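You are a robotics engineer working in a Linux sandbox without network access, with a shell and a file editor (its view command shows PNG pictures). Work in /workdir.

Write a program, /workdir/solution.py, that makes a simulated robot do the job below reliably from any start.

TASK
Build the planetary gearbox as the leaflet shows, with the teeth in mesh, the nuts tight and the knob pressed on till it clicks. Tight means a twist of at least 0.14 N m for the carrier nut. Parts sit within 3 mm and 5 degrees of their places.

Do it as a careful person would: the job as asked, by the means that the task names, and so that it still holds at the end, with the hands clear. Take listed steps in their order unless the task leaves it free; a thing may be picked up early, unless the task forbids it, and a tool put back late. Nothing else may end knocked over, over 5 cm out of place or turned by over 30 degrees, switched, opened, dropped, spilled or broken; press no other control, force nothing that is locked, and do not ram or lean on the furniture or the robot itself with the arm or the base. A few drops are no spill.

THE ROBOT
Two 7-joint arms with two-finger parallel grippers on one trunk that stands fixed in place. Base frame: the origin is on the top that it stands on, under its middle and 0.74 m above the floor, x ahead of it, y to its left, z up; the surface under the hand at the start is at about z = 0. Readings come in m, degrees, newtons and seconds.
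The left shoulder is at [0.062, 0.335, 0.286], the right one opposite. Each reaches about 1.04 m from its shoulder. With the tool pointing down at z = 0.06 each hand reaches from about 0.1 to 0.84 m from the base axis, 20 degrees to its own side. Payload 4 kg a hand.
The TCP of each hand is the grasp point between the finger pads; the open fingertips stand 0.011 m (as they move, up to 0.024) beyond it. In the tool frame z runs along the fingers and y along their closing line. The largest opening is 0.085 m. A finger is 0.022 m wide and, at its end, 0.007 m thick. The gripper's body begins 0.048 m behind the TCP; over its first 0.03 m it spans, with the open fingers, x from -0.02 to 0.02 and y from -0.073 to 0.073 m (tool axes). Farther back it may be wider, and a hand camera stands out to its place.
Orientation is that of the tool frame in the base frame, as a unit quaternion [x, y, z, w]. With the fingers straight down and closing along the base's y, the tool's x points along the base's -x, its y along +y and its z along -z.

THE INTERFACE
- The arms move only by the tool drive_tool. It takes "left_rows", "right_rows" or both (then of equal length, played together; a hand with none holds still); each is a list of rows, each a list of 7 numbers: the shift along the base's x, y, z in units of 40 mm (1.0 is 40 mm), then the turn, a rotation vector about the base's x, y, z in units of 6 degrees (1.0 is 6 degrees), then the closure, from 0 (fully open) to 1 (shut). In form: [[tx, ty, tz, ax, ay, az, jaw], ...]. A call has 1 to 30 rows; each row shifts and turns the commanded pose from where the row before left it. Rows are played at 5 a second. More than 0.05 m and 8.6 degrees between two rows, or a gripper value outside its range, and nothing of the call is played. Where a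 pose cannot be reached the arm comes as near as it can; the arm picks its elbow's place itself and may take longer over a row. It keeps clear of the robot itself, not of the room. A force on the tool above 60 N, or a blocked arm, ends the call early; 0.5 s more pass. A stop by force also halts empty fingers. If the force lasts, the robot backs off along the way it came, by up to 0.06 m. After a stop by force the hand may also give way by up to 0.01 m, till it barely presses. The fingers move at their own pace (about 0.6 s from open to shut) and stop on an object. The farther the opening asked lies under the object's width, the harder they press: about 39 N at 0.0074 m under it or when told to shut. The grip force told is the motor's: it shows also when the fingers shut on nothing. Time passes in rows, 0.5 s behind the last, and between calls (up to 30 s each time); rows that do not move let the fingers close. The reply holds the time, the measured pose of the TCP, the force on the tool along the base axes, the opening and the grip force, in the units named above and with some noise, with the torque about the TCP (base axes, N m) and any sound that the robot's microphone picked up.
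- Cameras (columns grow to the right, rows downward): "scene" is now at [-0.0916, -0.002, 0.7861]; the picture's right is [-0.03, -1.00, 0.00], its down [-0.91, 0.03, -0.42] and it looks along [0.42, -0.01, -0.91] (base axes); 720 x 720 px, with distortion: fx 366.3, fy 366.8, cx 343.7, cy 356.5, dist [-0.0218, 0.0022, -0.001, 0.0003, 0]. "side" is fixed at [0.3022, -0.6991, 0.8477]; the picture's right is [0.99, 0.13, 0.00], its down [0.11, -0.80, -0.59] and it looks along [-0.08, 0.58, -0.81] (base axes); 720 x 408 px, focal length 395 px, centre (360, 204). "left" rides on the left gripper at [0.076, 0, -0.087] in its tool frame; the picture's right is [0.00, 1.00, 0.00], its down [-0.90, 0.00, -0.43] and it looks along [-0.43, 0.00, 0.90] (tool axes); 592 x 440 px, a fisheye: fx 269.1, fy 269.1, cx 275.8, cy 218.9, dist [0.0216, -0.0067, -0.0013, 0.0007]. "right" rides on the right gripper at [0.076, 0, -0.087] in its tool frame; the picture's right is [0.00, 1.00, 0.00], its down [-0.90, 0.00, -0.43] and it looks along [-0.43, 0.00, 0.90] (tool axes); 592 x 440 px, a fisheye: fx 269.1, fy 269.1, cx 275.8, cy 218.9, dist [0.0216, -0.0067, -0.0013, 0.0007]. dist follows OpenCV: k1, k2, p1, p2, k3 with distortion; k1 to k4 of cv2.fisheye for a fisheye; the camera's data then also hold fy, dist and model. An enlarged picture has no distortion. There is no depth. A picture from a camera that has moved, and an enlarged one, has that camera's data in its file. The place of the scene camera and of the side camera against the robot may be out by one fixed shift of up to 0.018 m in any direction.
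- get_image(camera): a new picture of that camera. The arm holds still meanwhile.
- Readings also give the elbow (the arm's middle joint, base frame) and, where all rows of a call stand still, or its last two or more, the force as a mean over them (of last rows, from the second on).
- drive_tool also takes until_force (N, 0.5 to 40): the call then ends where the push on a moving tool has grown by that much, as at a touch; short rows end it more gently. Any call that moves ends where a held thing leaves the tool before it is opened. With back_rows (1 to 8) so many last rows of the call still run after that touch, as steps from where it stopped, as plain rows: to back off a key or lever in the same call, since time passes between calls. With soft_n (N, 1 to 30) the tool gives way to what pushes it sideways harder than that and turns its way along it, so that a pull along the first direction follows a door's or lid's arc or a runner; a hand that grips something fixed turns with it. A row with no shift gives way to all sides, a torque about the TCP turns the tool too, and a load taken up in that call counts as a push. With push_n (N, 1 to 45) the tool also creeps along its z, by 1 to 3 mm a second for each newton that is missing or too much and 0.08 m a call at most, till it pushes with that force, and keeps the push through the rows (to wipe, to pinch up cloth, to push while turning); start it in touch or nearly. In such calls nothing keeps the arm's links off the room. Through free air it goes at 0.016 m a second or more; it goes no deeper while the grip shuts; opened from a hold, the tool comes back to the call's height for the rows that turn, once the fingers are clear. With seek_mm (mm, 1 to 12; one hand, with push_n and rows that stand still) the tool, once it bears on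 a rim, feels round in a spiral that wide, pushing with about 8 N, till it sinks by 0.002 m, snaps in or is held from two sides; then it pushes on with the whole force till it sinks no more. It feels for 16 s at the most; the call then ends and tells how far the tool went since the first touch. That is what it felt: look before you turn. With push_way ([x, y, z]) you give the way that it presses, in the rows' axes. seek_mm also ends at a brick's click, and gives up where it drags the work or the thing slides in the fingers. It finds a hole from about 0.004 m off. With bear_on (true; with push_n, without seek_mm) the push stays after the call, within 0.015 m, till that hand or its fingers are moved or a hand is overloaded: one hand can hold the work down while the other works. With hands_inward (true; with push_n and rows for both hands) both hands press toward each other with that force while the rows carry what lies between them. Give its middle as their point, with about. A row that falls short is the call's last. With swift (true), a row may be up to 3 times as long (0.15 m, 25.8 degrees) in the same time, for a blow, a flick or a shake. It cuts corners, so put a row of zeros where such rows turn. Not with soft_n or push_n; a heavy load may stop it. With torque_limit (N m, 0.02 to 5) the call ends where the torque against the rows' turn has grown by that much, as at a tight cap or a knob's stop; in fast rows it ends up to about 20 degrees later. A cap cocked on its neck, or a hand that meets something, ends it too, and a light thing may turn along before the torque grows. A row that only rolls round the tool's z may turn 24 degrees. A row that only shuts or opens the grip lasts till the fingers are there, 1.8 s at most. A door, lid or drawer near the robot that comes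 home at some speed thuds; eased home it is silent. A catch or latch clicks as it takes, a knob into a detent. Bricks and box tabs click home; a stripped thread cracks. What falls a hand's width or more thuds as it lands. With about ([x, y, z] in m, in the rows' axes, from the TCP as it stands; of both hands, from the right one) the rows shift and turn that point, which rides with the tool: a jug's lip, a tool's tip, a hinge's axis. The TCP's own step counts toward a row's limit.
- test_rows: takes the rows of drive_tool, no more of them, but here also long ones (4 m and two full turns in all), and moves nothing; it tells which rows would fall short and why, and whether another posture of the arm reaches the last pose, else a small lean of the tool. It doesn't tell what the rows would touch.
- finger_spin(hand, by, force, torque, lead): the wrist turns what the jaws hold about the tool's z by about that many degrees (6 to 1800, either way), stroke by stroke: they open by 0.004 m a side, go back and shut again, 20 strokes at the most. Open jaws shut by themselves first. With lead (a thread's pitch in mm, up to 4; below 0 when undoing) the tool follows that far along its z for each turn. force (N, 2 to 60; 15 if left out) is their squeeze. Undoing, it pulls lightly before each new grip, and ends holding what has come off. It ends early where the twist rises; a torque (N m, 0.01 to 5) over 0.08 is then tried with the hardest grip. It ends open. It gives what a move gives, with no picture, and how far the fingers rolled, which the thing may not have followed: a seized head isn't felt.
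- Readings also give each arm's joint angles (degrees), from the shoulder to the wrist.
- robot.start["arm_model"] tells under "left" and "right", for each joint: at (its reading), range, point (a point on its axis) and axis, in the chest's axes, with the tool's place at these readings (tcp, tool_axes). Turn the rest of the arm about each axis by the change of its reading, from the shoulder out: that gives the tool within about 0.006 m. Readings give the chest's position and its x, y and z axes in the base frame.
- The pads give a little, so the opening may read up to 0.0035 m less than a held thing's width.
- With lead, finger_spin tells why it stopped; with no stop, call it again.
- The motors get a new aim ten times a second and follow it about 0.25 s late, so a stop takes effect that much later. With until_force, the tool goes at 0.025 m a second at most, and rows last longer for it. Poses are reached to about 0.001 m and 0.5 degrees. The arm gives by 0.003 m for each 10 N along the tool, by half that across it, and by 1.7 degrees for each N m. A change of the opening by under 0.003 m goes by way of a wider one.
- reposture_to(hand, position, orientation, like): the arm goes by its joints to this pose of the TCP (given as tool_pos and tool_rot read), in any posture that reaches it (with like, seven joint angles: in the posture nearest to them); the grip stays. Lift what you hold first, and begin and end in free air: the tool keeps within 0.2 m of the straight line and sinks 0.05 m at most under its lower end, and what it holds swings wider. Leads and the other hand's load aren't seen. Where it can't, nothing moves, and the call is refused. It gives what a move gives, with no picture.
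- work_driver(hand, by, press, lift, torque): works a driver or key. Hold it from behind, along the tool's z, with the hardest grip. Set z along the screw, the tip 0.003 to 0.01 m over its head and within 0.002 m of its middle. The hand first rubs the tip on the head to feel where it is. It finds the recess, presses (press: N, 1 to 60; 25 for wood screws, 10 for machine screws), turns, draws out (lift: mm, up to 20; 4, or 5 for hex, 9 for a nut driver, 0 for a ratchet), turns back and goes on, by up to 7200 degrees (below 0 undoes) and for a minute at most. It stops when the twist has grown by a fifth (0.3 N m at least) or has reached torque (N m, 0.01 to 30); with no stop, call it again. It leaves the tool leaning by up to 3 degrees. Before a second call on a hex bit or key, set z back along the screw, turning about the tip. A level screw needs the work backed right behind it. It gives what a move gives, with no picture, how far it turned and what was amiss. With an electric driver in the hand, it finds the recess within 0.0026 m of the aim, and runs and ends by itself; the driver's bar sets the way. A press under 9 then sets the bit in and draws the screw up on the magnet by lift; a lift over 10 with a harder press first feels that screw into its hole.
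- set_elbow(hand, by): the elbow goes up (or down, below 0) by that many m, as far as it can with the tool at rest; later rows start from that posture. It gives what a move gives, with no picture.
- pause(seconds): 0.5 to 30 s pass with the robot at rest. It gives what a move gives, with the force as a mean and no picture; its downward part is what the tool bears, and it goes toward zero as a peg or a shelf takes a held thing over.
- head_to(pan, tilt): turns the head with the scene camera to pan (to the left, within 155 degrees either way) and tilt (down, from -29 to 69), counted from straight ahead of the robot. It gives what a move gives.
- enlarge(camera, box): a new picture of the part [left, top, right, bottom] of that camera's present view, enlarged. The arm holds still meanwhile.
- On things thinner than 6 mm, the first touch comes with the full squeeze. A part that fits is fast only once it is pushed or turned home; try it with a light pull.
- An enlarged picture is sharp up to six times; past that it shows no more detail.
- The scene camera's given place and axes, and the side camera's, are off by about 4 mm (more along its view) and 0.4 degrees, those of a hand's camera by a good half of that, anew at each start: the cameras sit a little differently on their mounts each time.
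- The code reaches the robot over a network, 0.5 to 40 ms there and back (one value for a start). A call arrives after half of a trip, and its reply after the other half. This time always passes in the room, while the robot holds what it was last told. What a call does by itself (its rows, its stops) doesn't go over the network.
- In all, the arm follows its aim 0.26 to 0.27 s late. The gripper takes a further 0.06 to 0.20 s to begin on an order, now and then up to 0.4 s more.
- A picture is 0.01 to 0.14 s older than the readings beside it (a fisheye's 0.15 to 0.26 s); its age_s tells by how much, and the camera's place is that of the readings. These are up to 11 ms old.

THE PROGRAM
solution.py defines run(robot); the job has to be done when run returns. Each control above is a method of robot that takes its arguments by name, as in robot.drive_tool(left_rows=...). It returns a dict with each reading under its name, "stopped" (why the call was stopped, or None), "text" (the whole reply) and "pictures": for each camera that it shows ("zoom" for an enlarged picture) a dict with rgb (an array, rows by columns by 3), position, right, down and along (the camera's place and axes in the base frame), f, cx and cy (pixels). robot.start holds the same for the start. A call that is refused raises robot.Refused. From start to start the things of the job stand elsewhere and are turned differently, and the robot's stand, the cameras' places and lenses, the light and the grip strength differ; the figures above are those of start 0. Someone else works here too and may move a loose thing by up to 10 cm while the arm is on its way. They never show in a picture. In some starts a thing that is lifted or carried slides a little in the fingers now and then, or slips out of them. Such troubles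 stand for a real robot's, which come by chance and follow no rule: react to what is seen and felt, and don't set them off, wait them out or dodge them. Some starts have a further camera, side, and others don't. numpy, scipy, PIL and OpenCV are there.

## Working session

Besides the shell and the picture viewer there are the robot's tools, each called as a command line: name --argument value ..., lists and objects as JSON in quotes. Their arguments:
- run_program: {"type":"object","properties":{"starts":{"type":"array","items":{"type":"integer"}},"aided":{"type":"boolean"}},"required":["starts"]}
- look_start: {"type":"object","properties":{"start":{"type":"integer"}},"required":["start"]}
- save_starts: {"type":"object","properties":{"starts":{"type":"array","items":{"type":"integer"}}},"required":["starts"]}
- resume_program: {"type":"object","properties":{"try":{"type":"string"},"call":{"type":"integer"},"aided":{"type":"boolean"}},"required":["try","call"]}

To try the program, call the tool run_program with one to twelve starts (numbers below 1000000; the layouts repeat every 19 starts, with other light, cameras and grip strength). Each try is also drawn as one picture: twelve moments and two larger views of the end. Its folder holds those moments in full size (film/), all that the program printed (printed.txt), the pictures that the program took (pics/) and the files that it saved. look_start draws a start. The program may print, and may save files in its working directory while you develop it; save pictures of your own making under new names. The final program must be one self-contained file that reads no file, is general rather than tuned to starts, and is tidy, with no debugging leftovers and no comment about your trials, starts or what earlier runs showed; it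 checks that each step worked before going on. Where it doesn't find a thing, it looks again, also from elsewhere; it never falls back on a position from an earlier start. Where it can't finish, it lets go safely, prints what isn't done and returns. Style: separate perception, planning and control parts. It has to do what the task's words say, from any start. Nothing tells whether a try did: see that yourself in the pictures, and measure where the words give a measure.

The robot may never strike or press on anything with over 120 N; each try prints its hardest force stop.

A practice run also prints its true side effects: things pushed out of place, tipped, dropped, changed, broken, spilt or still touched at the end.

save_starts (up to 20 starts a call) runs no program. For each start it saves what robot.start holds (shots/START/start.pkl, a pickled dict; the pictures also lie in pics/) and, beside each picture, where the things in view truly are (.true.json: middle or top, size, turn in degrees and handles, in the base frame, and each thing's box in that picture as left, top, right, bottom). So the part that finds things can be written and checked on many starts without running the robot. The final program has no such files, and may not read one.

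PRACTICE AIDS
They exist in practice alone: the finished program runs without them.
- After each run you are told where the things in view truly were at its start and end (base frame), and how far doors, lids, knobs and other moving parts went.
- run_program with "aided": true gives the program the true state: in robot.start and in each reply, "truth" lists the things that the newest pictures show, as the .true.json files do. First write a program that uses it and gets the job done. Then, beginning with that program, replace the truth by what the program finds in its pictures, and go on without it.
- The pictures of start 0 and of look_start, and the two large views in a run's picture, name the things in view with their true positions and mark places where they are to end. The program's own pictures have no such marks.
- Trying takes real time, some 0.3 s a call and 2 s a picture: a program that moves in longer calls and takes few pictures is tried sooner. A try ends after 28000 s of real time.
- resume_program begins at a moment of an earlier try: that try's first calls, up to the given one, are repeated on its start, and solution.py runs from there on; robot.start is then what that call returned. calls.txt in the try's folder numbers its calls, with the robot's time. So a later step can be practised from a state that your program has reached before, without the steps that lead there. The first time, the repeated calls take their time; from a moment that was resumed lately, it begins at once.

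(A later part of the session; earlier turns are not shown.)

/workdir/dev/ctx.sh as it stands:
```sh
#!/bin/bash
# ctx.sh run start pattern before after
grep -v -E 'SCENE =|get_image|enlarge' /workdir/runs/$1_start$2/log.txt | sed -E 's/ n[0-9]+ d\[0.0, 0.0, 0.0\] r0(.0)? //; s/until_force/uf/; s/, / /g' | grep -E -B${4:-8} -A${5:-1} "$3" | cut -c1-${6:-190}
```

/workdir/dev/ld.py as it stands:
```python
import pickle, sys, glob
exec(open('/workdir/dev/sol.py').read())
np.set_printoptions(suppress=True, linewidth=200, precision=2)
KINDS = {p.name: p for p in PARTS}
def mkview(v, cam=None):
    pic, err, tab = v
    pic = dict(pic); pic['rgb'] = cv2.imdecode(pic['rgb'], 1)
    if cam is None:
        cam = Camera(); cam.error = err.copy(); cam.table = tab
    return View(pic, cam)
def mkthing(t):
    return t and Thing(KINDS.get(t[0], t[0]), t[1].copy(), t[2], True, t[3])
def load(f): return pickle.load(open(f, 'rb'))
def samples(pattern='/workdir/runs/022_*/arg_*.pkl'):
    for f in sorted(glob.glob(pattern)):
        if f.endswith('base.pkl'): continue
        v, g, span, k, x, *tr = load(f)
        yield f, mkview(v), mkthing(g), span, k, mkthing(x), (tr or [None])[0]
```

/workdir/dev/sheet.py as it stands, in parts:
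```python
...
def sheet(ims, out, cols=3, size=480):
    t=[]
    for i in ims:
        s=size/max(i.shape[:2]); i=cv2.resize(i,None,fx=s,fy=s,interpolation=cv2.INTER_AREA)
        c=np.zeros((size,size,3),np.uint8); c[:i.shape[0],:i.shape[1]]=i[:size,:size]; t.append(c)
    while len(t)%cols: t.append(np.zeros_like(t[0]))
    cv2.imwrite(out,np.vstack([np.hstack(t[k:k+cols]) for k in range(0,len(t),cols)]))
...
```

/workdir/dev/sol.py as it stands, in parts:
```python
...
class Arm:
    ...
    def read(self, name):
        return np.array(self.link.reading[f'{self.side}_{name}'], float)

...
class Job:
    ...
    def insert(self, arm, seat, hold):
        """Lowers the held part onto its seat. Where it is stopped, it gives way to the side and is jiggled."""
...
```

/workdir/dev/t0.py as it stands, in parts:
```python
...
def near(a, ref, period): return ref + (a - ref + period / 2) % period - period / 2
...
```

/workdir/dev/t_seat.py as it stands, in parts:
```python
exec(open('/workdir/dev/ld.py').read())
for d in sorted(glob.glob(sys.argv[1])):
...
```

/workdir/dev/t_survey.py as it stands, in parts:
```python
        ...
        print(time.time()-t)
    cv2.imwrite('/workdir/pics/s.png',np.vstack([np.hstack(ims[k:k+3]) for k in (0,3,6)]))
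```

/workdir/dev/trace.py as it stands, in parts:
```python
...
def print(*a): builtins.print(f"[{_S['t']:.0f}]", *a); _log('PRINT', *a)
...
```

run_program --starts '[100,101,102,103,104,105,106,107,108,109]' --aided true

```text
start 100: the program ran to its end; ended at 921 s after 544 calls; force stops 0; side effects: none; picture: runs/026_start100/film.png
truly, at the start (base frame, m): gearbox base middle [0.346, 0.203, 0.03], turned -91.0 degrees; ring gear middle [0.197, 0.392, 0.008], turned 174.0 degrees; ball bearing middle [0.283, 0.067, 0.016], turned -123.0 degrees; ball bearing middle [0.259, 0.03, 0.016], turned -123.0 degrees; ball bearing middle [0.235, -0.007, 0.016], turned -123.0 degrees; ball bearing middle [0.211, -0.044, 0.016], turned -123.0 degrees; ball bearing middle [0.187, -0.08, 0.016], turned -123.0 degrees; sun gear middle [0.478, 0.078, 0.024], turned 23.0 degrees; planet gear middle [0.372, 0.649, 0.011], turned -52.0 degrees; planet gear middle [0.425, 0.467, 0.011], turned -44.0 degrees; planet gear middle [0.076, 0.444, 0.011], turned -66.0 degrees; planet carrier middle [0.378, 0.049, 0.006], turned -64.0 degrees; carrier nut middle [0.475, -0.192, 0.007], turned 79.0 degrees; carrier nut middle [0.457, -0.017, 0.007], turned 83.0 degrees; carrier nut middle [0.357, -0.081, 0.007], turned -156.0 degrees; drive knob middle [0.468, 0.334, 0.009], turned 38.0 degrees
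truly, at the end (base frame, m): gearbox base middle [0.346, 0.203, 0.03], turned -91.0 degrees; ring gear middle [0.346, 0.203, 0.022], turned 150.0 degrees; ball bearing middle [0.328, 0.172, 0.019], turned -119.0 degrees; ball bearing middle [0.48, 0.125, 0.011], turned 122.0 degrees; sun gear middle [0.345, 0.203, 0.039], turned 74.0 degrees; planet gear middle [0.382, 0.201, 0.026], turned -129.0 degrees; planet gear middle [0.33, 0.235, 0.026], turned -126.0 degrees; planet gear middle [0.328, 0.172, 0.028], turned 128.0 degrees; planet carrier middle [0.355, 0.203, 0.044], turned -91.0 degrees; carrier nut middle [0.194, -0.044, 0.013], turned 109.0 degrees; carrier nut middle [0.292, 0.174, 0.036], turned 91.0 degrees; carrier nut middle [0.347, 0.384, 0.007], turned -103.0 degrees; drive knob middle [0.334, 0.078, 0.009], turned 23.0 degrees; bearing holder middle [0.235, -0.007, 0.009], turned -123.0 degrees; leaflet middle [0.626, 0.206, 0.133], turned -91.0 degrees
[651] DROP nut base ([10.0, -4.0, 36.0], 0)
[710] DROP nut rack ([-11.0, 17.0, 13.0], 12)
[779] DROP nut table ([-0.0, -20.0, 7.0], 0)
[820] DROP bearing base ([87.0, -90.0, 11.0], 90)
[888] DROP knob base ([-15.0, -110.0, 9.0], 180)
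wall 1537 cpu 42 MB 285

start 101: the program ran to its end; ended at 792 s after 452 calls; force stops 0; side effects: none; picture: runs/026_start101/film.png
truly, at the start (base frame, m): gearbox base middle [0.28, 0.148, 0.03], turned -135.0 degrees; ring gear middle [0.346, 0.343, 0.008], turned 110.0 degrees; ball bearing middle [0.188, 0.023, 0.016], turned -135.0 degrees; ball bearing middle [0.157, -0.008, 0.016], turned -135.0 degrees; ball bearing middle [0.126, -0.039, 0.016], turned -135.0 degrees; ball bearing middle [0.095, -0.07, 0.016], turned -135.0 degrees; ball bearing middle [0.064, -0.102, 0.016], turned -135.0 degrees; sun gear middle [0.419, 0.219, 0.024], turned 86.0 degrees; planet gear middle [0.48, 0.43, 0.011], turned -28.0 degrees; planet gear middle [0.48, 0.259, 0.011], turned -48.0 degrees; planet gear middle [0.36, 0.02, 0.011], turned -87.0 degrees; planet carrier middle [0.275, -0.05, 0.006], turned -127.0 degrees; carrier nut middle [0.148, 0.179, 0.007], turned 76.0 degrees; carrier nut middle [-0.102, 0.074, 0.007], turned -74.0 degrees; carrier nut middle [0.089, -0.178, 0.007], turned -20.0 degrees; drive knob middle [0.307, -0.201, 0.009], turned 129.0 degrees
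truly, at the end (base frame, m): gearbox base middle [0.28, 0.148, 0.03], turned -135.0 degrees; ring gear middle [0.28, 0.149, 0.022], turned -174.0 degrees; ball bearing middle [0.289, 0.183, 0.019], turned -68.0 degrees; ball bearing middle [0.254, 0.177, 0.018], turned -153.0 degrees; ball bearing middle [0.245, 0.139, 0.019], turned -14.0 degrees; sun gear middle [0.28, 0.148, 0.039], turned 73.0 degrees; planet gear middle [0.305, 0.123, 0.026], turned -86.0 degrees; planet gear middle [0.316, 0.152, 0.034], turned 52.0 degrees; planet gear middle [0.289, 0.183, 0.026], turned -146.0 degrees; planet carrier middle [0.576, 0.334, 0.006], turned -61.0 degrees; carrier nut middle [0.29, 0.167, 0.043], turned 31.0 degrees; carrier nut middle [-0.102, 0.074, 0.007], turned -74.0 degrees; carrier nut middle [0.088, -0.178, 0.007], turned -25.0 degrees; drive knob middle [0.474, 0.201, 0.009], turned 176.0 degrees; leaflet middle [0.566, -0.03, 0.133], turned -137.0 degrees; bearing holder middle [0.125, -0.039, 0.009], turned -135.0 degrees
[479] DROP planet base ([-7.0, 2.0, 34.0], 104)
[538] DROP carrier table ([4.0, 20.0, 6.0], 0)
[576] skip the nut slipped out of the fingers
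[577] skip the right arm stopped: stopped in row 1 (left hand): the held thing left the tool; the commanded pose is now the measured one
[608] DROP nut base ([0.0, -6.0, 43.0], 35)
[671] DROP bearing base ([-24.0, 17.0, 18.0], 0)
[744] DROP knob table ([-34.0, -7.0, 9.0], 0)
wall 1208 cpu 36 MB 285

start 102: the program ran to its end; ended at 859 s after 493 calls; force stops 0; side effects: none; picture: runs/026_start102/film.png
truly, at the start (base frame, m): gearbox base middle [0.282, 0.208, 0.03], turned -91.0 degrees; ring gear middle [0.228, 0.429, 0.008], turned -88.0 degrees; ball bearing middle [0.285, 0.045, 0.016], turned -94.0 degrees; ball bearing middle [0.283, 0.002, 0.016], turned -94.0 degrees; ball bearing middle [0.28, -0.042, 0.016], turned -94.0 degrees; ball bearing middle [0.277, -0.086, 0.016], turned -94.0 degrees; ball bearing middle [0.274, -0.13, 0.016], turned -94.0 degrees; sun gear middle [0.35, 0.408, 0.024], turned -65.0 degrees; planet gear middle [0.456, 0.396, 0.011], turned -13.0 degrees; planet gear middle [0.125, 0.558, 0.011], turned 95.0 degrees; planet gear middle [0.416, 0.157, 0.011], turned 44.0 degrees; planet carrier middle [0.448, 0.051, 0.006], turned -92.0 degrees; carrier nut middle [0.37, 0.088, 0.007], turned -24.0 degrees; carrier nut middle [0.22, 0.058, 0.007], turned -166.0 degrees; carrier nut middle [0.478, -0.101, 0.007], turned -175.0 degrees; drive knob middle [0.376, -0.055, 0.009], turned 156.0 degrees
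truly, at the end (base frame, m): gearbox base middle [0.282, 0.208, 0.03], turned -91.0 degrees; ring gear middle [0.282, 0.209, 0.022], turned -24.0 degrees; ball bearing middle [0.11, 0.164, 0.004], turned -100.0 degrees; ball bearing middle [0.357, 0.096, 0.004], turned -130.0 degrees; ball bearing middle [0.151, 0.035, 0.004], turned -130.0 degrees; ball bearing middle [0.232, -0.018, 0.004], turned -46.0 degrees; ball bearing middle [0.281, -0.101, 0.012], turned -79.0 degrees; sun gear middle [0.299, 0.188, 0.038], turned -81.0 degrees; planet gear middle [0.253, 0.392, 0.011], turned -3.0 degrees; planet gear middle [0.203, 0.478, 0.011], turned 78.0 degrees; planet gear middle [0.298, 0.235, 0.025], turned 56.0 degrees; planet carrier middle [0.089, -0.096, 0.006], turned -154.0 degrees; carrier nut middle [0.27, 0.304, 0.007], turned -176.0 degrees; carrier nut middle [0.095, 0.099, 0.007], turned 102.0 degrees; carrier nut middle [0.381, 0.428, 0.007], turned -87.0 degrees; drive knob middle [0.377, 0.044, 0.009], turned 154.0 degrees
[156] DROP bearing table ([-1.0, 12.0, 4.0], 0)
[196] DROP bearing base ([38.0, -53.0, 4.0], 0)
[289] DROP bearing table ([29.0, -6.0, 4.0], 0)
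[353] DROP bearing rack ([-42.0, -18.0, 4.0], 180)
[421] DROP sun base ([-10.0, 10.0, 38.0], 0)
[474] DROP planet base ([-3.0, 20.0, 25.0], 0)
[530] DROP planet table ([-12.0, -9.0, 11.0], 0)
[566] DROP planet table ([1.0, -3.0, 11.0], 0)
[605] DROP carrier table ([-4.0, -13.0, 6.0], 0)
[647] DROP nut table ([-1.0, 9.0, 7.0], 0)
[692] DROP nut table ([-6.0, 38.0, 91.0], 1)
[753] DROP nut table ([65.0, -93.0, 7.0], 180)
[804] DROP bearing rack ([-2.0, -2.0, 12.0], 24)
[859] skip the fingers did not close on the knob
wall 1220 cpu 43 MB 292

start 103: the program ran to its end; ended at 810 s after 476 calls; force stops 0; side effects: none; picture: runs/026_start103/film.png
truly, at the start (base frame, m): gearbox base middle [0.271, 0.009, 0.03], turned -105.0 degrees; ring gear middle [0.295, 0.207, 0.008], turned -65.0 degrees; ball bearing middle [0.319, -0.137, 0.016], turned -102.0 degrees; ball bearing middle [0.31, -0.18, 0.016], turned -102.0 degrees; ball bearing middle [0.3, -0.223, 0.016], turned -102.0 degrees; ball bearing middle [0.291, -0.266, 0.016], turned -102.0 degrees; ball bearing middle [0.281, -0.309, 0.016], turned -102.0 degrees; sun gear middle [0.254, 0.442, 0.024], turned -101.0 degrees; planet gear middle [0.45, 0.246, 0.011], turned 133.0 degrees; planet gear middle [0.318, 0.337, 0.011], turned 11.0 degrees; planet gear middle [0.534, 0.297, 0.011], turned 126.0 degrees; planet carrier middle [0.452, -0.124, 0.006], turned -11.0 degrees; carrier nut middle [0.156, -0.201, 0.007], turned -122.0 degrees; carrier nut middle [0.431, -0.306, 0.007], turned -65.0 degrees; carrier nut middle [0.555, -0.384, 0.007], turned -96.0 degrees; drive knob middle [0.383, -0.236, 0.009], turned 88.0 degrees
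truly, at the end (base frame, m): gearbox base middle [0.271, 0.009, 0.03], turned -105.0 degrees; ring gear middle [0.27, 0.008, 0.022], turned -65.0 degrees; ball bearing middle [0.271, 0.008, 0.019], turned -88.0 degrees; ball bearing middle [0.305, -0.001, 0.019], turned -146.0 degrees; ball bearing middle [0.245, -0.017, 0.019], turned -176.0 degrees; ball bearing middle [0.25, 0.078, 0.025], turned -88.0 degrees; ball bearing middle [0.261, 0.043, 0.019], turned -100.0 degrees; sun gear middle [0.271, 0.008, 0.039], turned 142.0 degrees; planet gear middle [0.38, 0.298, 0.011], turned 144.0 degrees; planet gear middle [0.203, -0.165, 0.011], turned 6.0 degrees; planet gear middle [0.081, 0.094, 0.011], turned 29.0 degrees; planet carrier middle [0.279, 0.198, 0.006], turned 32.0 degrees; carrier nut middle [0.282, 0.035, 0.021], turned 6.0 degrees; carrier nut middle [0.084, -0.009, 0.007], turned -57.0 degrees; carrier nut middle [0.283, -0.09, 0.007], turned 149.0 degrees; drive knob middle [0.195, -0.321, 0.009], turned 82.0 degrees
[387] DROP planet table ([-14.0, -6.0, 11.0], 0)
[428] DROP planet table ([9.0, 4.0, 11.0], 0)
[485] DROP planet base ([-79.0, -107.0, 11.0], 0)
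[555] DROP carrier table ([1.0, -5.0, 6.0], 0)
[593] DROP nut base ([13.0, -3.0, 21.0], 180)
[657] DROP nut rack ([-22.0, 42.0, 7.0], 180)
[718] DROP nut table ([-23.0, 22.0, 7.0], 0)
[718] skip neither hand gets a close look
[750] DROP bearing base ([-20.0, 1.0, 25.0], 56)
[807] DROP knob table ([2.0, 8.0, 9.0], 0)
[810] skip the left arm stopped: stopped (left hand): the arm was blocked (arm near the robot's body); the commanded pose is now the measured one
wall 1177 cpu 38 MB 285

start 104: the program ran to its end; ended at 883 s after 478 calls; force stops 0; side effects: none; picture: runs/026_start104/film.png
truly, at the start (base frame, m): gearbox base middle [0.185, 0.019, 0.03], turned -96.0 degrees; ring gear middle [0.21, 0.195, 0.008], turned -86.0 degrees; ball bearing middle [0.23, -0.167, 0.016], turned -102.0 degrees; ball bearing middle [0.221, -0.21, 0.016], turned -102.0 degrees; ball bearing middle [0.212, -0.253, 0.016], turned -102.0 degrees; ball bearing middle [0.202, -0.296, 0.016], turned -102.0 degrees; ball bearing middle [0.193, -0.339, 0.016], turned -102.0 degrees; sun gear middle [0.349, 0.187, 0.024], turned -28.0 degrees; planet gear middle [0.158, 0.37, 0.011], turned 122.0 degrees; planet gear middle [0.342, 0.338, 0.011], turned -34.0 degrees; planet gear middle [0.087, 0.213, 0.011], turned -123.0 degrees; planet carrier middle [0.378, -0.344, 0.006], turned -97.0 degrees; carrier nut middle [0.185, -0.102, 0.007], turned -1.0 degrees; carrier nut middle [0.368, -0.248, 0.007], turned 128.0 degrees; carrier nut middle [0.064, -0.166, 0.007], turned 33.0 degrees; drive knob middle [0.349, 0.077, 0.009], turned -132.0 degrees
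truly, at the end (base frame, m): gearbox base middle [0.185, 0.019, 0.03], turned -96.0 degrees; ring gear middle [0.186, 0.02, 0.022], turned -136.0 degrees; ball bearing middle [0.284, 0.265, 0.004], turned -22.0 degrees; ball bearing middle [0.216, 0.043, 0.018], turned -84.0 degrees; ball bearing middle [0.015, -0.079, 0.004], turned -144.0 degrees; ball bearing middle [0.267, -0.223, 0.004], turned -117.0 degrees; ball bearing middle [-0.025, -0.216, 0.004], turned 96.0 degrees; sun gear middle [0.183, -0.218, 0.013], turned 180.0 degrees; planet gear middle [-0.023, 0.11, 0.011], turned -114.0 degrees; planet gear middle [0.061, -0.057, 0.011], turned 141.0 degrees; planet gear middle [0.113, 0.244, 0.011], turned -16.0 degrees; planet carrier middle [0.303, 0.322, 0.006], turned -125.0 degrees; carrier nut middle [0.197, -0.163, 0.01], turned -30.0 degrees; carrier nut middle [0.238, 0.268, 0.007], turned 172.0 degrees; carrier nut middle [0.064, -0.166, 0.007], turned 33.0 degrees; drive knob middle [0.237, 0.195, 0.009], turned -114.0 degrees
[140] DROP bearing table ([5.0, 17.0, 4.0], 0)
[188] DROP bearing base ([-3.0, -4.0, 18.0], 0)
[256] DROP bearing table ([-15.0, -10.0, 4.0], 0)
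[312] DROP bearing rack ([27.0, -16.0, 4.0], 180)
[370] DROP sun base ([15.0, -216.0, 13.0], 116)
[431] DROP planet base ([-88.0, -27.0, 11.0], 0)
[511] DROP planet table ([-6.0, -41.0, 11.0], 180)
[608] DROP planet table ([-21.0, -5.0, 11.0], 0)
[664] DROP carrier table ([30.0, -30.0, 6.0], 0)
[712] DROP nut table ([4.0, 86.0, 7.0], 180)
[775] skip the nut is not where it was
[792] skip the fingers did not close on the nut
[823] DROP bearing table ([-34.0, -3.0, 4.0], 0)
[869] DROP knob table ([15.0, 11.0, 9.0], 0)
wall 1217 cpu 35 MB 284

start 105: the program ran to its end; ended at 977 s after 559 calls; force stops 0; side effects: none; picture: runs/026_start105/film.png
truly, at the start (base frame, m): gearbox base middle [0.282, 0.141, 0.03], turned -81.0 degrees; ring gear middle [0.256, 0.433, 0.008], turned 79.0 degrees; ball bearing middle [0.309, -0.01, 0.016], turned -107.0 degrees; ball bearing middle [0.296, -0.052, 0.016], turned -107.0 degrees; ball bearing middle [0.284, -0.094, 0.016], turned -107.0 degrees; ball bearing middle [0.271, -0.136, 0.016], turned -107.0 degrees; ball bearing middle [0.259, -0.179, 0.016], turned -107.0 degrees; sun gear middle [0.392, 0.306, 0.024], turned -7.0 degrees; planet gear middle [0.108, 0.178, 0.011], turned -142.0 degrees; planet gear middle [0.398, 0.428, 0.011], turned -161.0 degrees; planet gear middle [0.463, 0.244, 0.011], turned 65.0 degrees; planet carrier middle [0.44, 0.036, 0.006], turned 82.0 degrees; carrier nut middle [0.484, 0.185, 0.007], turned 117.0 degrees; carrier nut middle [0.39, -0.131, 0.007], turned 4.0 degrees; carrier nut middle [0.455, -0.131, 0.007], turned -71.0 degrees; drive knob middle [0.19, -0.257, 0.009], turned 56.0 degrees
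truly, at the end (base frame, m): gearbox base middle [0.282, 0.141, 0.03], turned -81.0 degrees; ring gear middle [0.283, 0.141, 0.022], turned 104.0 degrees; ball bearing middle [0.318, 0.146, 0.019], turned -146.0 degrees; ball bearing middle [0.282, 0.141, 0.019], turned -82.0 degrees; ball bearing middle [0.285, 0.162, 0.018], turned 144.0 degrees; ball bearing middle [0.148, -0.102, 0.004], turned -141.0 degrees; ball bearing middle [0.402, 0.005, 0.004], turned -34.0 degrees; sun gear middle [0.208, 0.027, 0.024], turned -76.0 degrees; planet gear middle [0.301, 0.17, 0.032], turned -123.0 degrees; planet gear middle [0.35, 0.41, 0.011], turned -169.0 degrees; planet gear middle [0.02, 0.161, 0.011], turned 159.0 degrees; planet carrier middle [0.373, 0.117, 0.021], turned 81.0 degrees; carrier nut middle [0.225, 0.298, 0.007], turned 18.0 degrees; carrier nut middle [0.135, 0.025, 0.007], turned 116.0 degrees; carrier nut middle [0.418, 0.429, 0.007], turned -3.0 degrees; drive knob middle [0.454, 0.218, 0.009], turned 75.0 degrees
[133] Trying again: the ring gear sits askew in the fingers
[170] Trying again: the ring gear sits askew in the fingers
[185] Trying again: the ring gear slipped out of the fingers
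[329] DROP bearing base ([8.0, -33.0, 18.0], 180)
[414] DROP bearing table ([9.0, -19.0, 4.0], 0)
[475] DROP sun table ([25.0, 18.0, 24.0], 0)
[544] DROP planet table ([-5.0, -5.0, 11.0], 0)
[597] DROP planet base ([33.0, 23.0, 32.0], 21)
[656] DROP planet table ([-16.0, 17.0, 11.0], 0)
[695] DROP carrier base ([31.0, -12.0, 21.0], 27)
[756] DROP nut table ([-16.0, -8.0, 7.0], 0)
[800] DROP nut table ([27.0, -52.0, 7.0], 180)
[857] DROP nut table ([30.0, -18.0, 7.0], 0)
[910] DROP bearing table ([5.0, 15.0, 4.0], 180)
[952] DROP knob table ([29.0, -82.0, 9.0], 0)
wall 1368 cpu 47 MB 284

start 106: the program ran to its end; ended at 874 s after 502 calls; force stops 0; side effects: none; picture: runs/026_start106/film.png
truly, at the start (base frame, m): gearbox base middle [0.32, 0.205, 0.03], turned 5.0 degrees; ring gear middle [0.228, 0.447, 0.008], turned -151.0 degrees; ball bearing middle [0.306, 0.08, 0.016], turned -79.0 degrees; ball bearing middle [0.314, 0.037, 0.016], turned -79.0 degrees; ball bearing middle [0.322, -0.006, 0.016], turned -79.0 degrees; ball bearing middle [0.33, -0.05, 0.016], turned -79.0 degrees; ball bearing middle [0.339, -0.093, 0.016], turned -79.0 degrees; sun gear middle [0.136, 0.226, 0.024], turned -90.0 degrees; planet gear middle [0.369, 0.378, 0.011], turned -66.0 degrees; planet gear middle [0.519, 0.503, 0.011], turned -105.0 degrees; planet gear middle [0.459, 0.287, 0.011], turned -50.0 degrees; planet carrier middle [0.461, 0.092, 0.006], turned 93.0 degrees; carrier nut middle [0.068, 0.105, 0.007], turned 1.0 degrees; carrier nut middle [0.398, -0.086, 0.007], turned -64.0 degrees; carrier nut middle [0.221, -0.136, 0.007], turned 130.0 degrees; drive knob middle [0.414, -0.011, 0.009], turned 65.0 degrees
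truly, at the end (base frame, m): gearbox base middle [0.32, 0.205, 0.03], turned 5.0 degrees; ring gear middle [0.32, 0.206, 0.022], turned -96.0 degrees; ball bearing middle [0.317, 0.241, 0.019], turned -47.0 degrees; ball bearing middle [0.361, -0.072, 0.007], turned -163.0 degrees; ball bearing middle [0.244, 0.095, 0.004], turned -9.0 degrees; ball bearing middle [0.32, 0.205, 0.019], turned -90.0 degrees; ball bearing middle [0.291, 0.184, 0.019], turned -90.0 degrees; sun gear middle [0.308, 0.216, 0.027], turned -49.0 degrees; planet gear middle [0.237, 0.455, 0.011], turned -46.0 degrees; planet gear middle [0.348, 0.499, 0.011], turned -107.0 degrees; planet gear middle [0.184, 0.24, 0.011], turned -8.0 degrees; planet carrier middle [0.421, 0.159, 0.014], turned 93.0 degrees; carrier nut middle [-0.038, 0.116, 0.007], turned 158.0 degrees; carrier nut middle [0.145, 0.008, 0.007], turned 145.0 degrees; carrier nut middle [0.409, 0.381, 0.007], turned 125.0 degrees; drive knob middle [0.327, 0.393, 0.009], turned 140.0 degrees
[278] DROP bearing rack ([48.0, -28.0, 7.0], 161)
[346] DROP sun base ([14.0, 17.0, 27.0], 116)
[431] DROP planet base ([-79.0, 58.0, 11.0], 0)
[509] DROP planet table ([-14.0, 5.0, 11.0], 0)
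[548] DROP planet table ([-1.0, -1.0, 11.0], 0)
[584] DROP carrier base ([43.0, -14.0, 14.0], 15)
[644] DROP nut table ([11.0, -27.0, 7.0], 180)
[706] DROP nut table ([9.0, -27.0, 7.0], 180)
[760] DROP nut table ([-107.0, 48.0, 7.0], 180)
[818] DROP bearing table ([21.0, 35.0, 4.0], 180)
[858] DROP knob table ([23.0, -14.0, 9.0], 0)
wall 1243 cpu 41 MB 285

start 107: the program ran to its end; ended at 910 s after 529 calls; force stops 0; side effects: none; picture: runs/026_start107/film.png
truly, at the start (base frame, m): gearbox base middle [0.232, 0.123, 0.03], turned -88.0 degrees; ring gear middle [0.248, 0.295, 0.008], turned -82.0 degrees; ball bearing middle [0.268, -0.011, 0.016], turned -97.0 degrees; ball bearing middle [0.263, -0.055, 0.016], turned -97.0 degrees; ball bearing middle [0.258, -0.099, 0.016], turned -97.0 degrees; ball bearing middle [0.253, -0.143, 0.016], turned -97.0 degrees; ball bearing middle [0.248, -0.186, 0.016], turned -97.0 degrees; sun gear middle [0.422, 0.051, 0.024], turned 151.0 degrees; planet gear middle [0.36, 0.284, 0.011], turned 96.0 degrees; planet gear middle [0.379, 0.415, 0.011], turned -177.0 degrees; planet gear middle [0.226, 0.424, 0.011], turned 73.0 degrees; planet carrier middle [0.114, -0.177, 0.006], turned -171.0 degrees; carrier nut middle [0.497, -0.16, 0.007], turned -43.0 degrees; carrier nut middle [0.424, -0.054, 0.007], turned 105.0 degrees; carrier nut middle [0.157, -0.025, 0.007], turned 58.0 degrees; drive knob middle [0.37, -0.021, 0.009], turned -172.0 degrees
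truly, at the end (base frame, m): gearbox base middle [0.232, 0.123, 0.03], turned -88.0 degrees; ring gear middle [0.232, 0.123, 0.022], turned -124.0 degrees; ball bearing middle [0.232, 0.123, 0.019], turned -96.0 degrees; ball bearing middle [0.268, 0.124, 0.019], turned -156.0 degrees; ball bearing middle [0.213, 0.153, 0.019], turned -20.0 degrees; ball bearing middle [0.215, 0.091, 0.019], turned -79.0 degrees; ball bearing middle [0.233, -0.078, 0.006], turned -87.0 degrees; sun gear middle [0.232, 0.123, 0.039], turned 145.0 degrees; planet gear middle [0.249, 0.088, 0.031], turned -114.0 degrees; planet gear middle [0.094, -0.007, 0.011], turned 170.0 degrees; planet gear middle [0.296, 0.333, 0.011], turned 43.0 degrees; planet carrier middle [0.193, 0.028, 0.018], turned 176.0 degrees; carrier nut middle [0.114, 0.077, 0.007], turned 143.0 degrees; carrier nut middle [0.204, 0.13, 0.024], turned 115.0 degrees; carrier nut middle [0.326, -0.014, 0.01], turned 50.0 degrees; drive knob middle [0.116, -0.075, 0.009], turned -119.0 degrees
[277] Trying again: the fingers did not close on the sun gear
[339] DROP planet base ([33.0, -23.0, 31.0], 131)
[441] DROP planet table ([-3.0, -32.0, 11.0], 0)
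[494] DROP planet table ([14.0, -10.0, 11.0], 0)
[561] DROP carrier base ([3.0, -70.0, 18.0], 23)
[624] DROP nut base ([-24.0, -6.0, 24.0], 67)
[690] DROP nut rack ([60.0, -16.0, 10.0], 90)
[750] DROP nut table ([47.0, -6.0, 7.0], 180)
[799] DROP bearing rack ([-5.0, 27.0, 6.0], 17)
[861] DROP knob table ([17.0, 20.0, 9.0], 0)
wall 1332 cpu 41 MB 284

start 108: the program ran to its end; ended at 938 s after 547 calls; force stops 0; side effects: none; picture: runs/026_start108/film.png
truly, at the start (base frame, m): gearbox base middle [0.238, 0.075, 0.03], turned 101.0 degrees; ring gear middle [0.298, 0.302, 0.008], turned 89.0 degrees; ball bearing middle [0.269, -0.093, 0.016], turned -94.0 degrees; ball bearing middle [0.266, -0.137, 0.016], turned -94.0 degrees; ball bearing middle [0.264, -0.181, 0.016], turned -94.0 degrees; ball bearing middle [0.261, -0.225, 0.016], turned -94.0 degrees; ball bearing middle [0.258, -0.269, 0.016], turned -94.0 degrees; sun gear middle [0.275, 0.429, 0.024], turned 72.0 degrees; planet gear middle [0.123, 0.248, 0.011], turned 3.0 degrees; planet gear middle [0.17, 0.376, 0.011], turned -75.0 degrees; planet gear middle [0.423, 0.219, 0.011], turned -76.0 degrees; planet carrier middle [0.396, 0.012, 0.006], turned 2.0 degrees; carrier nut middle [0.412, -0.146, 0.007], turned -154.0 degrees; carrier nut middle [0.447, -0.28, 0.007], turned -21.0 degrees; carrier nut middle [0.051, -0.2, 0.007], turned 180.0 degrees; drive knob middle [0.329, -0.288, 0.009], turned 91.0 degrees
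truly, at the end (base frame, m): gearbox base middle [0.238, 0.075, 0.03], turned 101.0 degrees; ring gear middle [0.238, 0.075, 0.022], turned 125.0 degrees; ball bearing middle [0.238, 0.075, 0.019], turned -53.0 degrees; ball bearing middle [0.202, 0.068, 0.019], turned -129.0 degrees; ball bearing middle [0.144, -0.129, 0.004], turned -117.0 degrees; ball bearing middle [0.25, 0.11, 0.019], turned -131.0 degrees; ball bearing middle [0.261, 0.048, 0.019], turned -76.0 degrees; sun gear middle [0.238, 0.075, 0.039], turned 87.0 degrees; planet gear middle [0.234, 0.23, 0.011], turned -100.0 degrees; planet gear middle [0.261, 0.049, 0.026], turned 162.0 degrees; planet gear middle [0.202, 0.068, 0.026], turned -111.0 degrees; planet carrier middle [0.221, 0.133, 0.036], turned 27.0 degrees; carrier nut middle [0.295, -0.208, 0.01], turned -94.0 degrees; carrier nut middle [0.197, -0.242, 0.01], turned -104.0 degrees; carrier nut middle [0.217, 0.045, 0.024], turned 179.0 degrees; drive knob middle [0.362, -0.131, 0.009], turned 78.0 degrees
[552] DROP planet base ([-27.0, 112.0, 11.0], 180)
[610] DROP carrier base ([-26.0, -13.0, 36.0], 8)
[677] DROP nut rack ([15.0, -4.0, 10.0], 90)
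[749] DROP nut base ([-20.0, -19.0, 24.0], 90)
[813] DROP nut rack ([-47.0, -29.0, 10.0], 90)
[876] DROP bearing table ([6.0, -33.0, 4.0], 0)
[918] DROP knob table ([-1.0, 4.0, 9.0], 0)
wall 1420 cpu 44 MB 284

start 109: the program ran to its end; ended at 808 s after 472 calls; force stops 0; side effects: none; picture: runs/026_start109/film.png
truly, at the start (base frame, m): gearbox base middle [0.225, -0.049, 0.03], turned 178.0 degrees; ring gear middle [0.115, 0.174, 0.008], turned -116.0 degrees; ball bearing middle [0.229, -0.203, 0.016], turned -87.0 degrees; ball bearing middle [0.231, -0.247, 0.016], turned -87.0 degrees; ball bearing middle [0.233, -0.291, 0.016], turned -87.0 degrees; ball bearing middle [0.235, -0.335, 0.016], turned -87.0 degrees; ball bearing middle [0.237, -0.379, 0.016], turned -87.0 degrees; sun gear middle [0.312, 0.21, 0.024], turned -78.0 degrees; planet gear middle [0.277, 0.141, 0.011], turned 165.0 degrees; planet gear middle [0.403, -0.103, 0.011], turned -10.0 degrees; planet gear middle [0.398, 0.102, 0.011], turned 20.0 degrees; planet carrier middle [0.397, -0.186, 0.006], turned -171.0 degrees; carrier nut middle [0.355, -0.336, 0.007], turned -2.0 degrees; carrier nut middle [0.167, -0.335, 0.007], turned -20.0 degrees; carrier nut middle [0.357, -0.466, 0.007], turned -146.0 degrees; drive knob middle [0.359, -0.278, 0.009], turned -137.0 degrees
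truly, at the end (base frame, m): gearbox base middle [0.225, -0.049, 0.03], turned 178.0 degrees; ring gear middle [0.225, -0.049, 0.022], turned -136.0 degrees; ball bearing middle [0.194, -0.031, 0.019], turned -42.0 degrees; ball bearing middle [0.256, -0.032, 0.019], turned -159.0 degrees; ball bearing middle [0.224, -0.085, 0.019], turned -104.0 degrees; ball bearing middle [0.224, -0.049, 0.019], turned -78.0 degrees; ball bearing middle [0.235, -0.381, 0.016], turned -97.0 degrees; sun gear middle [0.224, -0.05, 0.039], turned -48.0 degrees; planet gear middle [0.193, -0.031, 0.026], turned 178.0 degrees; planet gear middle [0.257, -0.032, 0.026], turned -87.0 degrees; planet gear middle [0.224, -0.085, 0.026], turned -59.0 degrees; planet carrier middle [0.232, -0.045, 0.044], turned -62.0 degrees; carrier nut middle [0.326, -0.061, 0.007], turned 112.0 degrees; carrier nut middle [0.278, -0.344, 0.007], turned -16.0 degrees; carrier nut middle [0.047, 0.122, 0.007], turned -32.0 degrees; drive knob middle [0.214, -0.003, 0.038], turned -153.0 degrees
[571] DROP nut table ([1.0, -3.0, 7.0], 0)
[617] DROP nut base ([50.0, -10.0, 7.0], 180)
[676] DROP nut rack ([34.0, -4.0, 7.0], 0)
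[745] skip the left arm stopped: stopped in row 3 (left hand): the held thing left the tool; the commanded pose is now the measured one
[769] DROP knob base ([2.0, -10.0, 38.0], 51)
wall 1244 cpu 39 MB 285
```

```bash
cd /workdir
ls runs/026_*/drop_*.pkl | wc -l; grep -h TOUCH runs/026_*/log.txt | awk '{k=$2" "$3; v[k]=v[k]" "$NF} END {for (k in v) print k, v[k]}' | cut -c1-220; dev/ctx.sh 026 105 'askew' 4 0 170 | head -14;  dev/ctx.sh 026 107 'did not close' 6 0 170; dev/ctx.sh 026 102 'did not close' 6 0 170; dev/ctx.sh 026 104 'did not close' 6 0 170;  dev/ctx.sh 026 103 'was blocked' 4 0 200 | head -8
```

```text
134
planet gear  -0.0 0.1 1.7 -0.1 -0.2 -0.3 0.2 0.0 -0.2 -0.2
bearing on  -0.3 -0.5 -0.1 -0.3 -0.3 -0.3 0.0 -0.2 -0.1 0.1 0.0 0.3 -0.2 -0.1 0.0 -0.0 -0.0 0.3 -0.2 -0.1 -0.3 -0.7 -0.6 -0.1 -0.1 0.5 -0.3 0.0 -0.1
sun gear  -0.5 0.0 -0.2 -0.2 -0.5 -0.1
  #59 t127.5 drive_ r n18 d[0.0 0.0 -26.0] r0.0 {'uf': 3} p[460.4 -307.3 35.6] w14.4 F[-0.5 -0.6 0.5]  stopped in row 13 (right hand): the force on the tool changed by as
  #60 t129.1 drive_ r p[460.4 -307.2 35.6] w19.9 F[0.1 -0.21 0.02] 
  #61 t130.4 drive_ r p[460.4 -307.2 35.6] w26.7 F[0.04 -0.03 -0.14] 
  #62 t132.8 drive_ r n9 d[0.0 0.0 73.4] r0.0  p[460.3 -307.2 109.2] w26.7 F[0.2 0.7 0.6] 
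PRINT Trying again: the ring gear sits askew in the fingers
--
  #81 t164.6 drive_ r n18 d[0.0 0.0 -26.0] r0.0 {'uf': 3} p[460.1 -308.1 33.7] w14.3 F[-0.4 0.4 1.4]  stopped in row 15 (right hand): the force on the tool changed by as 
  #82 t166.4 drive_ r p[460.1 -308.0 33.7] w19.5 F[0.15 -0.2 -0.03] 
  #83 t167.8 drive_ r p[460.1 -308.0 33.7] w26.5 F[-0.04 -0.12 0.02] 
  #84 t170.3 drive_ r n10 d[0.0 0.0 75.3] r0.0  p[459.4 -307.5 107.9] w26.5 F[0.5 -0.2 0.6] 
PRINT Trying again: the ring gear sits askew in the fingers
    TRUE [1.2 -3.0] z [0.0 48.0] tilt 0 yaw 151.0
  #170 t268.4 drive_ r n4 d[1.6 -3.2 -34.9] r0.0  p[422.7 51.0 87.6] w39.4 F[-0.2 -0.4 0.3] 
  #171 t271.5 drive_ r n13 d[0.0 0.0 -50.0] r0.0 {'uf': 8} p[422.1 50.8 37.9] w39.4 F[-0.2 0.7 0.1] 
  #172 t273.0 drive_ r p[422.4 51.1 37.9] w12.0 F[-0.01 -0.03 0.08] 
  #173 t274.6 drive_ r p[422.4 51.1 37.8] w39.7 F[0.07 0.01 0.02] 
  #174 t276.9 drive_ r n9 d[0.0 0.0 70.3] r0.0  p[421.8 50.5 109.0] w39.7 F[0.1 -0.3 0.9] 
PRINT Trying again: the fingers did not close on the sun gear
    TRUE [0.1 -0.9] z [0.0 18.0] tilt 0 yaw 156.0
  #489 t850.3 drive_ l n4 d[0.1 -0.4 -35.1] r-0.0  p[375.8 -55.1 82.4] w43.7 F[-0.5 0.2 0.0] 
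  #490 t853.4 drive_ l n13 d[0.0 0.0 -50.0] r0.0 {'uf': 8} p[375.5 -53.9 33.6] w43.7 F[0.1 0.1 0.4] 
  #491 t855.0 drive_ l p[375.5 -53.9 33.5] w15.7 F[-0.01 -0.08 -0.03] 
  #492 t856.5 drive_ l p[375.5 -53.9 33.5] w43.3 F[-0.16 0.23 -0.18] 
  #493 t858.9 drive_ l n9 d[0.0 0.0 73.7] r0.0  p[377.3 -55.4 107.6] w43.3 F[1.2 0.0 0.0] 
PRINT skip the fingers did not close on the knob
    TRUE [-70.5 59.5] z [-5.0 24.0] tilt 53 yaw -30.0
  #422 t783.6 drive_ l n4 d[3.2 -2.6 -35.3] r-0.0  p[270.4 -224.6 79.7] w31.8 F[-0.2 0.4 -0.6] 
  #423 t786.8 drive_ l n13 d[0.0 0.0 -50.0] r0.0 {'uf': 8} p[271.3 -224.2 30.1] w31.8 F[0.6 -1.0 -0.4] 
  #424 t788.1 drive_ l p[271.7 -224.5 31.2] w3.6 F[0.28 -0.07 0.07] 
  #425 t789.7 drive_ l p[271.7 -224.5 31.1] w31.6 F[0.15 0.14 -0.04] 
  #426 t792.2 drive_ l n10 d[0.0 0.0 77.7] r0.0  p[271.3 -224.9 108.8] w31.6 F[0.3 0.1 1.5] 
PRINT skip the fingers did not close on the nut
  #471 t804.3 drive_ l n9 d[-34.2 -17.3 0.0] r0.0  p[174.2 -338.6 118.3] w36.5 F[0.5 0.4 -0.1] 
PRINT DROP knob table ([2.0 8.0 9.0] 0)
  #475 t808.7 drive_ l p[174.2 -338.5 118.1] w85.0 F[-0.24 0.05 -0.11] 
 hover nut left f-178 t25 s1 c2.8 at [197.0 -324.0 0.0]
  #476 t810.0 repost l p[181.8 -333.9 125.0] w85.0 F[-0.3 0.0 0.0] q[79 60 -2 41 2 79 -18] stops so far: 1 stopped (left hand): the arm was blocked (arm near the robot's body); the commanded pose is n
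PRINT skip the left arm stopped: stopped (left hand): the arm was blocked (arm near the robot's body); the commanded pose is now the measured one
```

```bash
cd /workdir; cat > dev/dsheet.py <<'E'
import sys; exec(open('/workdir/dev/ld.py').read())
sys.path.insert(0,'/workdir/dev'); from sheet import sheet
ims=[]
for f in sys.argv[3:]:
    d=load(f)
    for k,v in enumerate(d['views'][:int(sys.argv[1])]):
        i=mkview(v).picture['rgb'][...,::-1].copy(); cv2.putText(i,f"{f.split('start')[1][:3]}/{f.split('drop_')[1][:2]} {d['true']['tilt']}",(5,30),0,1.1,(0,255,255),2); ims.append(i)
sheet(ims,'/workdir/pics/s.png',int(sys.argv[2]),1500//int(sys.argv[2]))
E
python3 - <<'E'
exec(open('/workdir/dev/ld.py').read())
import os
L=[]
for f in sorted(glob.glob('/workdir/runs/026_*/drop_*near.pkl')):
    d=load(f)
    if d['true'] and (d['true']['tilt']>8 or d['true']['centre'][2]>0.015) and d['part'] not in('nut','bearing'): L.append(f)
print(len(L), [len(load(f)['views']) for f in L])
os.system('python3 /workdir/dev/dsheet.py 1 6 '+' '.join(L))
E
```

```text
16 [3, 3, 3, 3, 3, 3, 3, 3, 3, 3, 3, 3, 3, 3, 3, 3]
```

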